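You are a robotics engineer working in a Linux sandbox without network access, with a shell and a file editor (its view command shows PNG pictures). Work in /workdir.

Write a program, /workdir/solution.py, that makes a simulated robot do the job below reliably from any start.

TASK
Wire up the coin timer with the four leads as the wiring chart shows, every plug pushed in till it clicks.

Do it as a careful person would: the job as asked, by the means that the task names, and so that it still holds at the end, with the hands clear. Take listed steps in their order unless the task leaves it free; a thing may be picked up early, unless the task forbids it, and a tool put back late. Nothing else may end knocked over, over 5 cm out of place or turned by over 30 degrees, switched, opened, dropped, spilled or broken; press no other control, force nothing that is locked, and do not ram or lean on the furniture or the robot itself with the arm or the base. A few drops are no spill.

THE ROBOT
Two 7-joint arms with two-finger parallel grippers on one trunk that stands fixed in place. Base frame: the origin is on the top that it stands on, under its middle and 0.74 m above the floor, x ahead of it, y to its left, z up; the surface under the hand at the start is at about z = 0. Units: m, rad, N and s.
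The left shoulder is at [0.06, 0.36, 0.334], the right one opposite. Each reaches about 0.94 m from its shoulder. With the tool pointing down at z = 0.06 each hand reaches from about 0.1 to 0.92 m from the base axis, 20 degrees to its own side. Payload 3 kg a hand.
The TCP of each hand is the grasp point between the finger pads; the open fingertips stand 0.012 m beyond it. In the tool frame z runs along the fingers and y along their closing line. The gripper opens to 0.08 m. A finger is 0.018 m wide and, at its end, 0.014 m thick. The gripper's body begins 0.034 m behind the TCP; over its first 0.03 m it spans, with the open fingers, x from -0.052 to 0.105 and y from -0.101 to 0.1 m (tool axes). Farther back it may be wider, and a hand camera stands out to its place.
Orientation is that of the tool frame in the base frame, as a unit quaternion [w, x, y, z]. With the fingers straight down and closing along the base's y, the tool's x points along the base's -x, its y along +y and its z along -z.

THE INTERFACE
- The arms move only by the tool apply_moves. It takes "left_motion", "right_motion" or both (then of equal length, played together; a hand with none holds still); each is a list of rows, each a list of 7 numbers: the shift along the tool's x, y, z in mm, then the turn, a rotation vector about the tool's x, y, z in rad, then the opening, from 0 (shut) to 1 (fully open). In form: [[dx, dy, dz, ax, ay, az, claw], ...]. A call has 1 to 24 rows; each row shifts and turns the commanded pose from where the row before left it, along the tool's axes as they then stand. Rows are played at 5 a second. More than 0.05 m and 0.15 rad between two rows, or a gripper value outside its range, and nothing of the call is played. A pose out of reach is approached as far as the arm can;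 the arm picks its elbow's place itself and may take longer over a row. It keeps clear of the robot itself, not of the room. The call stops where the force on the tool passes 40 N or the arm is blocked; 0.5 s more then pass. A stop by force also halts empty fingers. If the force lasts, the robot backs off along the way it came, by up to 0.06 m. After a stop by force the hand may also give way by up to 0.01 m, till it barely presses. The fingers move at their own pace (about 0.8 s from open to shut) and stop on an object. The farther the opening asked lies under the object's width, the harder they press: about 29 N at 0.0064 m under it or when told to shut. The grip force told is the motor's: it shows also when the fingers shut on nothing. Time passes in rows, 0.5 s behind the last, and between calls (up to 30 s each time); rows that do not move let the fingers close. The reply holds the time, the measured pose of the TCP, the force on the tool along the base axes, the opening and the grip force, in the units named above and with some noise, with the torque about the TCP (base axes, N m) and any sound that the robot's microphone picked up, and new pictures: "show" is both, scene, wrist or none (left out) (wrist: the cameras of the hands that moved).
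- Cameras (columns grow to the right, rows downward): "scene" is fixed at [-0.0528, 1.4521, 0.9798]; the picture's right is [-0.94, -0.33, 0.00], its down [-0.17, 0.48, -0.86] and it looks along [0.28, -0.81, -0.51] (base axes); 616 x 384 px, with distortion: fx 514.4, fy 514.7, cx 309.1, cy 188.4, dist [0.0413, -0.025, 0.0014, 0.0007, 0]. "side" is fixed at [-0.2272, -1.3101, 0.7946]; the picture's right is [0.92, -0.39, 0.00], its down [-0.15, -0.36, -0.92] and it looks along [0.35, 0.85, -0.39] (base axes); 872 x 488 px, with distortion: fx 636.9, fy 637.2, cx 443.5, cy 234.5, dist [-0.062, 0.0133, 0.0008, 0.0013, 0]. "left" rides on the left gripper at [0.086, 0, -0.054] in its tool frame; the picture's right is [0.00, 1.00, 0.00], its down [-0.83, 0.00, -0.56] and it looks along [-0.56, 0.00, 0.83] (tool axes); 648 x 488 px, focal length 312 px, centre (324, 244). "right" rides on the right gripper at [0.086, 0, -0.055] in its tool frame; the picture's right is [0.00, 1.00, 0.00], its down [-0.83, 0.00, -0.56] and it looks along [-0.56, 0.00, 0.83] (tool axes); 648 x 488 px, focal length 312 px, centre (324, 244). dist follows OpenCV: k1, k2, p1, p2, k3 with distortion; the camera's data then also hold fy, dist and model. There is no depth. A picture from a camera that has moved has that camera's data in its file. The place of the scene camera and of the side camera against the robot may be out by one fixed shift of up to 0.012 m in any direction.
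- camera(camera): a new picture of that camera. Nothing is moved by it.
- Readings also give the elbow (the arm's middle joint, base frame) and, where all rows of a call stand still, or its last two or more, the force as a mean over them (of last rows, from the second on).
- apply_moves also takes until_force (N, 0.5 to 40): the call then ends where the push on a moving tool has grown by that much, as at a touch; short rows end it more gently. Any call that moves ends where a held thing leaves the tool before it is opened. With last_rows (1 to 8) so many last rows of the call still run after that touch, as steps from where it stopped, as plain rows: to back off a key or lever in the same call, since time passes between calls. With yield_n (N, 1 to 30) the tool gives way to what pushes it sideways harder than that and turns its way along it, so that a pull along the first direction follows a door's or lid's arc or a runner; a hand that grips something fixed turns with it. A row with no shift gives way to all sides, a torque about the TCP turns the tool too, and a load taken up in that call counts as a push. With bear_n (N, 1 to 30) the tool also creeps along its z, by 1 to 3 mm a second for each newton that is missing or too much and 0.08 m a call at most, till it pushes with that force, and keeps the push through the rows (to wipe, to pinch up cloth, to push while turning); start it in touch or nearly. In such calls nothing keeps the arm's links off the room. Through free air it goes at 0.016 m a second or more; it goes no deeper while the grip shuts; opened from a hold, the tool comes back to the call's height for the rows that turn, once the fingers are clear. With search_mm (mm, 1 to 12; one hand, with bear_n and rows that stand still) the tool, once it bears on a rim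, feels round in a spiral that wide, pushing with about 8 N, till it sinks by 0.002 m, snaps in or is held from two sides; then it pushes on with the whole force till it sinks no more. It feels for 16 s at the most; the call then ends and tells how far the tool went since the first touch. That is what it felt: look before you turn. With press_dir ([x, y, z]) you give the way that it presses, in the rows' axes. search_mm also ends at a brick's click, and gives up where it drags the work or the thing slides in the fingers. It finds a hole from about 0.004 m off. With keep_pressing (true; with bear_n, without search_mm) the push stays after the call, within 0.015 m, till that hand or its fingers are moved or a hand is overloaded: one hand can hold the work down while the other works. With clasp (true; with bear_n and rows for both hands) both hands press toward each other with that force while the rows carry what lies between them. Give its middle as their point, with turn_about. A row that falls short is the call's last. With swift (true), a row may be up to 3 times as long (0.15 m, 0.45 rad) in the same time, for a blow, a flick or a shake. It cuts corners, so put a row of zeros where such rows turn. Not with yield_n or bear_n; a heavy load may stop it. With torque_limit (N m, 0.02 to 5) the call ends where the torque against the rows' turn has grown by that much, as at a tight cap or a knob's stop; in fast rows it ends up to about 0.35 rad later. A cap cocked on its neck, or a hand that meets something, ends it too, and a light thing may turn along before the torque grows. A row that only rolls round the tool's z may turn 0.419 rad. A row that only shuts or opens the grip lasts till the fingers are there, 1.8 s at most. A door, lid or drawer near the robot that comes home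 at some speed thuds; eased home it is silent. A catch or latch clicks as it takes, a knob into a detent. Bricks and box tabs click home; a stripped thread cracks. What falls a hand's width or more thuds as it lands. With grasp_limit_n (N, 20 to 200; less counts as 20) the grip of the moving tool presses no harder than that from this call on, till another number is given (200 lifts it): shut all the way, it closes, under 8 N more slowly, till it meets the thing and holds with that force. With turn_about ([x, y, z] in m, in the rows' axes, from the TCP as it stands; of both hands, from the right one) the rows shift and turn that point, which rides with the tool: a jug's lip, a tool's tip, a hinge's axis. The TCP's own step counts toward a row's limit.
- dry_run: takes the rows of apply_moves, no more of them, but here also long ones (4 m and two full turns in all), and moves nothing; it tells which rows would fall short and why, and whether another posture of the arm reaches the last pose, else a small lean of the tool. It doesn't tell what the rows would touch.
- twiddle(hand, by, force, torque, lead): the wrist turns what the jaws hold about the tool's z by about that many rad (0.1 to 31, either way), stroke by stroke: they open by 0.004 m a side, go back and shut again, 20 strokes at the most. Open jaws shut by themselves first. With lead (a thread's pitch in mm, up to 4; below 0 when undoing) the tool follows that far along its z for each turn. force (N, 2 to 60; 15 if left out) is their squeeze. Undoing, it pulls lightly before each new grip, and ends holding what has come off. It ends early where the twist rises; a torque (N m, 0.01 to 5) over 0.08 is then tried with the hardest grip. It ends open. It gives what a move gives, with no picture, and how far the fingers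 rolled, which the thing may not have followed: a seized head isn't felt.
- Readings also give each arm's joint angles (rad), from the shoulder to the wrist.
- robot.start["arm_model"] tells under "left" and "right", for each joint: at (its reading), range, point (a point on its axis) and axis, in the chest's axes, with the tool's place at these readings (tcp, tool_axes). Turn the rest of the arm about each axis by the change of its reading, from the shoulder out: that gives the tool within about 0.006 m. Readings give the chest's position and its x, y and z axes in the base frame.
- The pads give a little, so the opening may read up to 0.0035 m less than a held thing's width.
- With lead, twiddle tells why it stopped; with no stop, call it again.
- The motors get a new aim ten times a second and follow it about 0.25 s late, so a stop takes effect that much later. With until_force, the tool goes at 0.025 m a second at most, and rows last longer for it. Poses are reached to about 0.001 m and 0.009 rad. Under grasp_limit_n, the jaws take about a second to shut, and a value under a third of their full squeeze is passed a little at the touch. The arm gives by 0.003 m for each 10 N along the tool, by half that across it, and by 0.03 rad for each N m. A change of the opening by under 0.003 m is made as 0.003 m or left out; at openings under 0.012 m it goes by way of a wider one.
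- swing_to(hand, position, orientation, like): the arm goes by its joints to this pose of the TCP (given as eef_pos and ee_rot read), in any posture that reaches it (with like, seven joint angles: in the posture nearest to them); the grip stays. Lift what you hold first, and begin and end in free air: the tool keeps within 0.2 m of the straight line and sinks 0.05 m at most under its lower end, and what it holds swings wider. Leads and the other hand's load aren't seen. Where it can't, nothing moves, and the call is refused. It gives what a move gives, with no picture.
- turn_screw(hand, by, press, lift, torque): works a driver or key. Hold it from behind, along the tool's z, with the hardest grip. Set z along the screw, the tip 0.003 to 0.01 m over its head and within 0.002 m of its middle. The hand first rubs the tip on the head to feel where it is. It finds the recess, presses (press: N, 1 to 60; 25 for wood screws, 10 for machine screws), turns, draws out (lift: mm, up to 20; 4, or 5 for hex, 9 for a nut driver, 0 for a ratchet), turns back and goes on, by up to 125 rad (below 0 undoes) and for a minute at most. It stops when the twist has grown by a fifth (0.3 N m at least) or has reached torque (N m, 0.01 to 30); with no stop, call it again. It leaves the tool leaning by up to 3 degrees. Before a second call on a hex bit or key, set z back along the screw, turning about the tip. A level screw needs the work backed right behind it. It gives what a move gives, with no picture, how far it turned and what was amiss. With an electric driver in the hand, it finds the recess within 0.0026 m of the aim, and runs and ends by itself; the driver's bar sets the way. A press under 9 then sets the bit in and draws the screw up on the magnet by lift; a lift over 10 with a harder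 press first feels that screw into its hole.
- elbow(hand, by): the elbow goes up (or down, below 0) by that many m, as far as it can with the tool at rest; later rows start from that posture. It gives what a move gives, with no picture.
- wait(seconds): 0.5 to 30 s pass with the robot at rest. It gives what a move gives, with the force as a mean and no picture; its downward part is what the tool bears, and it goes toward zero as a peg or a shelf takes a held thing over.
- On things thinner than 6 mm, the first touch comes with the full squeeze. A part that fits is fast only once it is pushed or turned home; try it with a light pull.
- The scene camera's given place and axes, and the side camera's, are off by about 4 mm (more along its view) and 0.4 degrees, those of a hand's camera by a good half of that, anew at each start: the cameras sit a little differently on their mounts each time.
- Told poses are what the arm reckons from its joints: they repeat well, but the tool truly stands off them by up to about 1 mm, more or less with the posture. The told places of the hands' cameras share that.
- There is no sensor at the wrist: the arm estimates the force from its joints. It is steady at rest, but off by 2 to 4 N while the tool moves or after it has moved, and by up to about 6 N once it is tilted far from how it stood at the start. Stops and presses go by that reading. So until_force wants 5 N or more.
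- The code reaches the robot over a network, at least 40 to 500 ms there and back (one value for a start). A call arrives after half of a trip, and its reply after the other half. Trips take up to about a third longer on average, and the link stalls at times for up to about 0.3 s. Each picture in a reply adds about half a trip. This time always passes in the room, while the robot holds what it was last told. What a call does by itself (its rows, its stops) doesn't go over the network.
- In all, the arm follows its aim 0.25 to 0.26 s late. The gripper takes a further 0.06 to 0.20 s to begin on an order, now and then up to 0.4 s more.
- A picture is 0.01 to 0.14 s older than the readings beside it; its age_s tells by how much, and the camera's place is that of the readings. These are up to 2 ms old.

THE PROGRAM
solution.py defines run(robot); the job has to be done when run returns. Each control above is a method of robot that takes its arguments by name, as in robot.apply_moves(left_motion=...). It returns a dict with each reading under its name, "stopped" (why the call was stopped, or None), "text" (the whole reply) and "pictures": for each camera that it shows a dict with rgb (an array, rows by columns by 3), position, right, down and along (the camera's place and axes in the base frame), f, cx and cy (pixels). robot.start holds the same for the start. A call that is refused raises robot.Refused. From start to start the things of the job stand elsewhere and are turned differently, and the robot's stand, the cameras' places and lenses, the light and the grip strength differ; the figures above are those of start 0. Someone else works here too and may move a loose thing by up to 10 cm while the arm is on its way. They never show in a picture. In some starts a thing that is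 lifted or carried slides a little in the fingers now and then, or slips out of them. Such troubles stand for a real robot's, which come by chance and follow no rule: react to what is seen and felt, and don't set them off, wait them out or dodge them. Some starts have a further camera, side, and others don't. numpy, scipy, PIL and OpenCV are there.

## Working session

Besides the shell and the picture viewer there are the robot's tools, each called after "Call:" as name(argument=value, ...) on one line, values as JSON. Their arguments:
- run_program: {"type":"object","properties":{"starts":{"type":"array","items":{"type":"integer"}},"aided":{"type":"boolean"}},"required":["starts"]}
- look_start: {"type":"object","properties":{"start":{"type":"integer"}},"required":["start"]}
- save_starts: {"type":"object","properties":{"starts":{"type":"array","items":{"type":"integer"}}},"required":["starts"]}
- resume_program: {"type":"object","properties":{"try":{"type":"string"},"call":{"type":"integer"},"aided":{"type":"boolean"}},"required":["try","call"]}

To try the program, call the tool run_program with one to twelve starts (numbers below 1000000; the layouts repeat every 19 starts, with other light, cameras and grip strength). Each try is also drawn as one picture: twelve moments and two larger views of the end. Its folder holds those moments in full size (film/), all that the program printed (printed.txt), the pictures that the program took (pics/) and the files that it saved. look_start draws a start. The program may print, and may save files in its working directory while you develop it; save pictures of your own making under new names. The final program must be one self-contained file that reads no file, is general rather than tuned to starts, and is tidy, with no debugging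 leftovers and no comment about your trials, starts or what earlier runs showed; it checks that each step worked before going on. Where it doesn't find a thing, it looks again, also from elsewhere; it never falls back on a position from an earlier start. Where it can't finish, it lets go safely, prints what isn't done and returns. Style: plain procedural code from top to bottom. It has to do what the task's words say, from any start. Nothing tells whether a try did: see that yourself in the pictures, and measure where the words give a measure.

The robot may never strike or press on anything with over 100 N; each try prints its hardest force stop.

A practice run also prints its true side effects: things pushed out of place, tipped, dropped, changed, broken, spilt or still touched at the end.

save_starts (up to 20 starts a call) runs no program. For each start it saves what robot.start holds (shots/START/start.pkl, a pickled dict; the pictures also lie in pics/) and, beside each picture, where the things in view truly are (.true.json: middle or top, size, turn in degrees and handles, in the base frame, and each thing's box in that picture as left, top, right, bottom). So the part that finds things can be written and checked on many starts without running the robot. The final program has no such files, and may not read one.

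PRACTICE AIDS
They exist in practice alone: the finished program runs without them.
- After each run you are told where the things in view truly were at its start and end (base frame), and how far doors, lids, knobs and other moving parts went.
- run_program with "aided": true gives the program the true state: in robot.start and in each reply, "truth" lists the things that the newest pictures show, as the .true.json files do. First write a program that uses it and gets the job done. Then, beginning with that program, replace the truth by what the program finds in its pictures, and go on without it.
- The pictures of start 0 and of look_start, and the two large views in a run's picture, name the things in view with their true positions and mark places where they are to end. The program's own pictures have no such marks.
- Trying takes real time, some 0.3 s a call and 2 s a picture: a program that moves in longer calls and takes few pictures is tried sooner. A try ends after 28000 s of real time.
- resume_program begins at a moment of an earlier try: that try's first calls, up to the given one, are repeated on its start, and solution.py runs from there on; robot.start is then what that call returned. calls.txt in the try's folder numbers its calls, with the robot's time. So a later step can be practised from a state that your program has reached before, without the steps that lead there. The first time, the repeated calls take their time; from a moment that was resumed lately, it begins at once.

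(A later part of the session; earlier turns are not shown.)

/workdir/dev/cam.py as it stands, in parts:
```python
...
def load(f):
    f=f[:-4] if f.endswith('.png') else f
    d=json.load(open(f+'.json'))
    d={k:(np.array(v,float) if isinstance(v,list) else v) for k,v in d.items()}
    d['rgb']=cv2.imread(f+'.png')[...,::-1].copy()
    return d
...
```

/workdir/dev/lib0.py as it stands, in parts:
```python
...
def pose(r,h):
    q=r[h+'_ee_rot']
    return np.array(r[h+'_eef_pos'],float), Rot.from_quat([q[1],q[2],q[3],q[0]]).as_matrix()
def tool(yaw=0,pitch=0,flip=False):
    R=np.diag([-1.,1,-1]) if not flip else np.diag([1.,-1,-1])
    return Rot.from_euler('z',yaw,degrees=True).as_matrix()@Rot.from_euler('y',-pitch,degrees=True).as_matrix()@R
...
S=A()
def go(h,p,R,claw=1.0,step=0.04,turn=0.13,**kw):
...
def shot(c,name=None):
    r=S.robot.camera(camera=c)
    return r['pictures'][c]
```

View /workdir/dev/s.png

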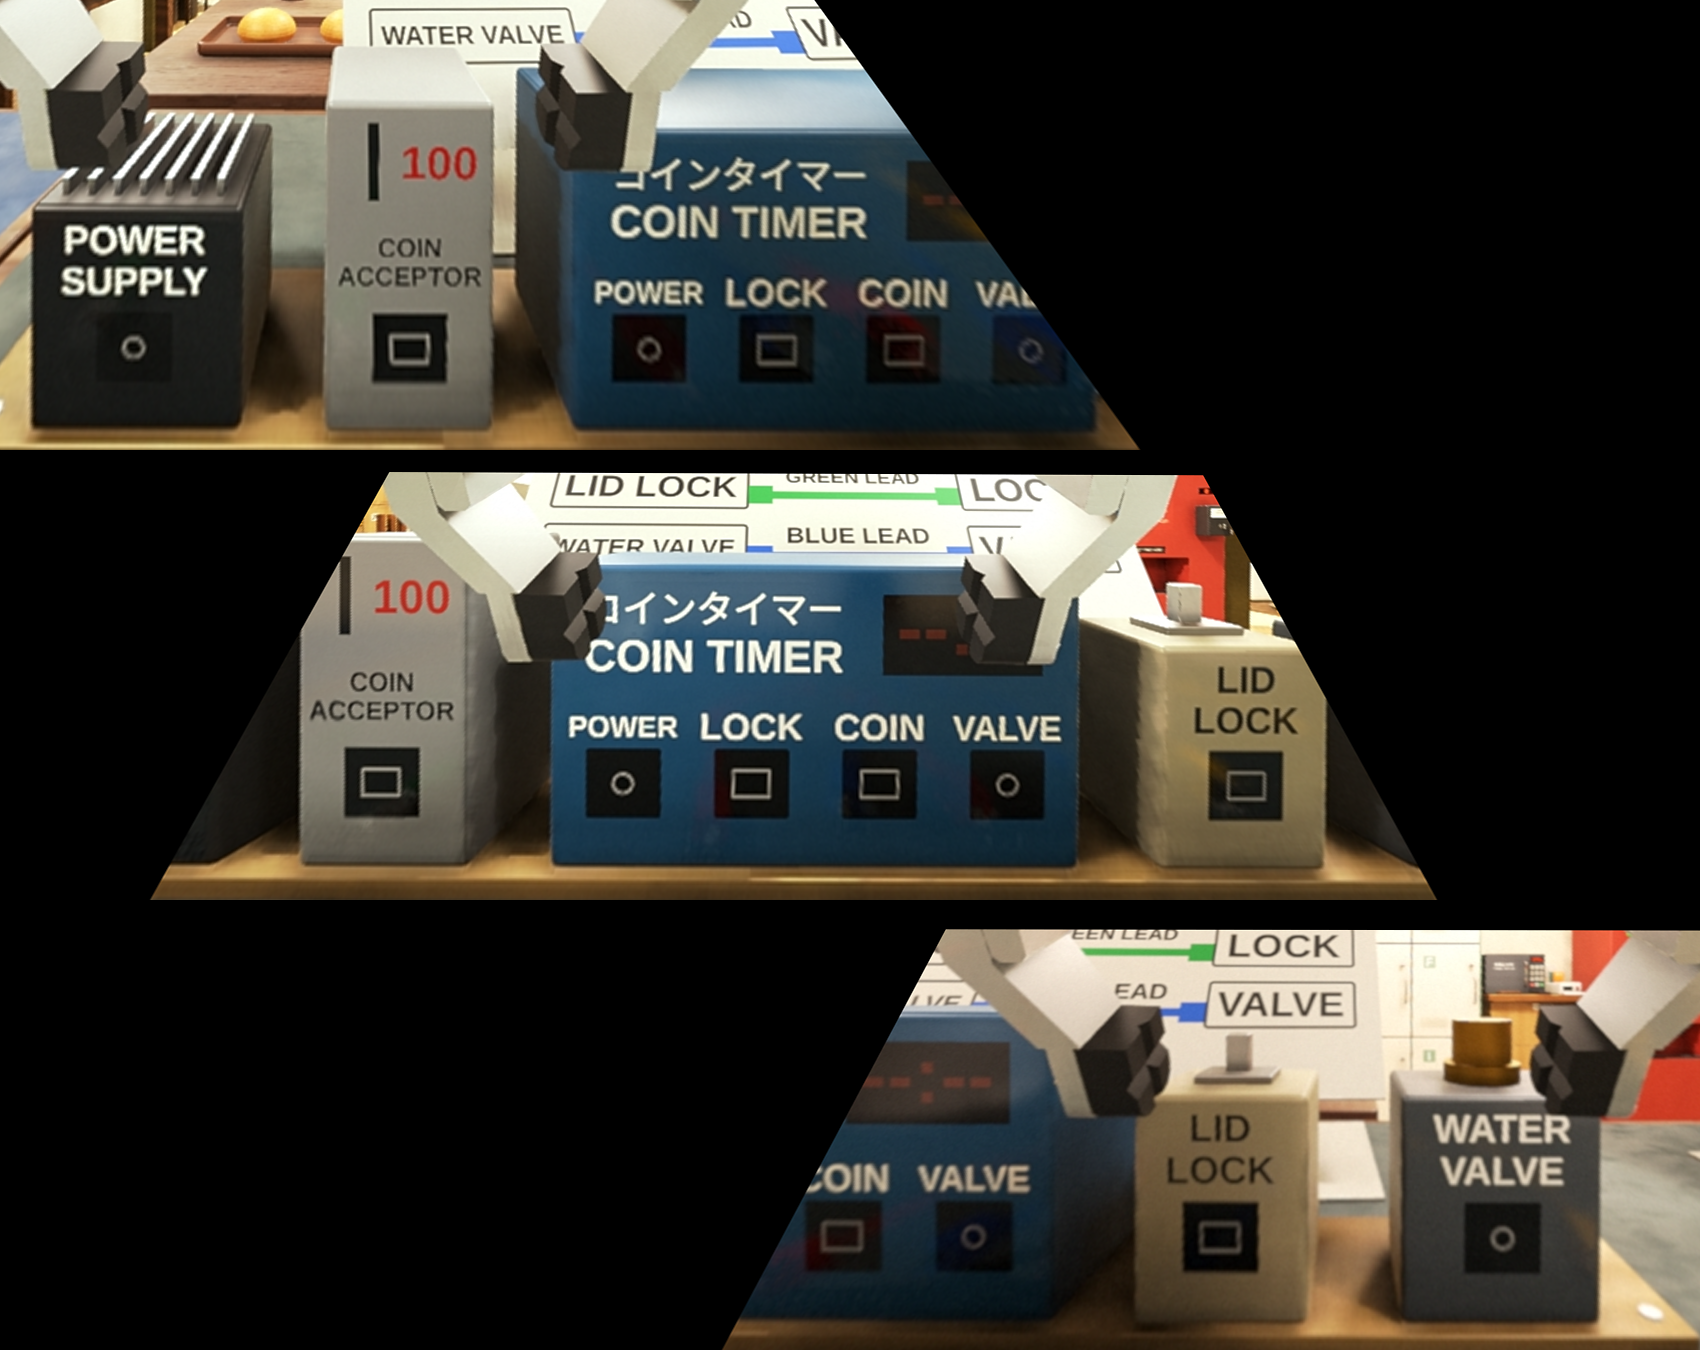

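```bash
cd /workdir; cat > dev/kin.py <<'E'
import numpy as np,pickle
from lib0 import *
st=pickle.load(open('/workdir/shots/0/start.pkl','rb'))
CH=np.array([0,0,.334])
def rod(a,t):
    K=np.array([[0,-a[2],a[1]],[a[2],0,-a[0]],[-a[1],a[0],0]]);return np.eye(3)+np.sin(t)*K+(1-np.cos(t))*K@K
def fk(h,q,st=st):
    m=st['arm_model'][h];R=np.eye(3);t=np.zeros(3);P=[];A=[]
    for i in range(7):
        a=np.array(m['axis'][i]);a/=np.linalg.norm(a);p=np.array(m['point'][i])+CH
        P.append(R@p+t);A.append(R@a)
        Ri=rod(a,q[i]-m['at'][i]);t=R@(p-Ri@p)+t;R=R@Ri
    return R@(np.array(m['tcp'])+CH)+t,R@np.array(m['tool_axes']).T,np.array(P),np.array(A)
def ik(h,p,R,q,w=0.3,it=60,qref=None):
    m=st['arm_model'][h];lo,hi=np.array(m['range']).T;q=np.array(q,float)
    for k in range(it):
        x,Rx,P,A=fk(h,q)
        e=np.r_[p-x,.3*Rot.from_matrix(R@Rx.T).as_rotvec()]
        J=np.vstack([np.cross(A,x-P).T,.3*A.T])
        Jp=J.T@np.linalg.inv(J@J.T+1e-4*np.eye(6))
        mid=(lo+hi)/2;g=-((q-mid)/(hi-lo)*2)**7*1.0; g[2]-=0.1*q[2]
        dq=Jp@e+(np.eye(7)-Jp@J)@g*w*(k<it-10)
        dq*=min(1,.3/np.abs(dq).max())
        q=np.clip(q+dq,lo,hi)
    return q,np.linalg.norm(e),min((q-lo).min(),(hi-q).min())
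if __name__=='__main__':
    print(fk('left',[-0.454, -1.491, 1.745, 2.759, 1.735, 1.025, -0.084])[:2])
    for pitch in (0,12,18):
      for h in ('left',):
        print(h,pitch)
        ys=np.arange(.55,-.4,-.05)
        print('     '+' '.join(f'{y:5.2f}' for y in ys))
        for x in (.22,.26,.30,.34,.38,.42):
            row=[]
            for y in ys:
                q,e,mg=ik(h,np.array([x,y,.016]),tool(0,pitch),st['arm_model'][h]['at'])
                row.append('  -- ' if e>2e-3 else f'{mg:5.2f}')
            print(x,' '.join(row))
E
cd dev; time python3 kin.py
```

```text
(array([0.35788746, 0.10233478, 0.1258437 ]), array([[-9.17941857e-01, -9.72953671e-04,  3.96722067e-01],
       [-2.65464885e-04,  9.99999385e-01,  1.84693420e-03],
       [-3.96722733e-01,  1.59154020e-03, -9.17941551e-01]]))
left 0
      0.55  0.50  0.45  0.40  0.35  0.30  0.25  0.20  0.15  0.10  0.05 -0.00 -0.05 -0.10 -0.15 -0.20 -0.25 -0.30 -0.35
0.22  0.02   --    --    --    --    --   0.13   --   0.10  0.10  0.22  0.35  0.49  0.64  0.81  0.81  0.79  0.76  0.73
0.26  0.07   --    --    --    --    --    --   0.04  0.07  0.16  0.28  0.40  0.54  0.69  0.85  0.84  0.81  0.79  0.70
0.3  0.11  0.03   --    --    --    --   0.03  0.09  0.14  0.24  0.35  0.47  0.60  0.75  0.90  0.87  0.85  0.81  0.65
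0.34  0.21  0.14  0.08  0.04  0.03  0.05  0.09  0.15  0.23  0.32  0.43  0.55  0.68  0.82  0.93  0.90  0.88  0.76  0.59
0.38  0.29  0.23  0.18  0.14  0.14  0.17  0.20  0.26  0.33  0.41  0.51  0.63  0.76  0.90  0.97  0.94  0.84  0.71  0.51
0.42  0.40  0.33  0.28  0.26  0.25  0.27  0.30  0.36  0.43  0.51  0.61  0.72  0.85  0.99  0.99  0.90  0.79  0.64  0.35
left 12
      0.55  0.50  0.45  0.40  0.35  0.30  0.25  0.20  0.15  0.10  0.05 -0.00 -0.05 -0.10 -0.15 -0.20 -0.25 -0.30 -0.35
0.22   --    --    --    --    --    --    --    --    --   0.09  0.19  0.20  0.60  0.61  0.67  0.65  0.63  0.61  0.59
0.26  0.01   --    --    --    --    --    --    --   0.05  0.15  0.25  0.17  0.50  0.65  0.68  0.67  0.66  0.64  0.62
0.3  0.09   --    --    --    --    --    --   0.03  0.14  0.22  0.25  0.43  0.56  0.70  0.72  0.70  0.68  0.67  0.65
0.34  0.15  0.08  0.01   --    --    --   0.04  0.12  0.22   --   0.41  0.49  0.62  0.76  0.74  0.72  0.71  0.70  0.64
0.38  0.29  0.15  0.10  0.07  0.06  0.08  0.13  0.20  0.06  0.36  0.45  0.57  0.70  0.78  0.77  0.76  0.74  0.73  0.57
0.42  0.33  0.26  0.21  0.18  0.17  0.18  0.22  0.28  0.35  0.44  0.54  0.65  0.76  0.82  0.81  0.79  0.78  0.69  0.49
left 18
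      0.55  0.50  0.45  0.40  0.35  0.30  0.25  0.20  0.15  0.10  0.05 -0.00 -0.05 -0.10 -0.15 -0.20 -0.25 -0.30 -0.35
0.22   --    --    --    --    --    --    --    --    --   0.06  0.18  0.31  0.41  0.69  0.52  0.43  0.56  0.54  0.51
0.26   --    --    --    --    --    --    --    --   0.02  0.12  0.23  0.35  0.34  0.68  0.53  0.57  0.57  0.56  0.53
0.3  0.00   --    --    --    --    --    --    --   0.09  0.18  0.29  0.33  0.32  0.50  0.58  0.60  0.59  0.58  0.56
0.34  0.04   --    --    --    --    --    --   0.03  0.13  0.26  0.36  0.29  0.34  0.60  0.63  0.62  0.62  0.60  0.59
0.38  0.08  0.06   --    --    --    --   0.02  0.09  0.18  0.31  0.04  0.37  0.64  0.66  0.66  0.66  0.65  0.64  0.59
0.42  0.56  0.14  0.09  0.05  0.04  0.06  0.10  0.17  0.23  0.03  0.47  0.57  0.67  0.71  0.70  0.69  0.69  0.68  0.52
real	0m5.237s
user	0m5.319s
sys	0m0.043s
```

```bash
cd /workdir; cat dev/lib0.py > solution.py; cat >> solution.py <<'E'
def run(robot):
    S.robot=robot;S.r=robot.start
    p,R=pose(S.r,'right'); go('right',[0.45,p[1]-0.02,max(p[2],0.36)],tool())
    p,R=pose(S.r,'left'); go('left',[0.45,0.45,0.38],tool())
    go('right',[0.42,0.08,0.36],tool(0,-22));shot('right')
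    go('right',[0.33,0.05,0.25],tool(0,12));shot('right')
    go('right',[0.33,0.05,0.13],tool(0,12));shot('right')
    go('right',[0.40,-0.25,0.35],tool(0,0))
    go('left',[0.42,0.1,0.36],tool(0,-22));shot('left')
    go('left',[0.35,0.15,0.16],tool(0,5));shot('left')
E
```

```text
(no output)
```

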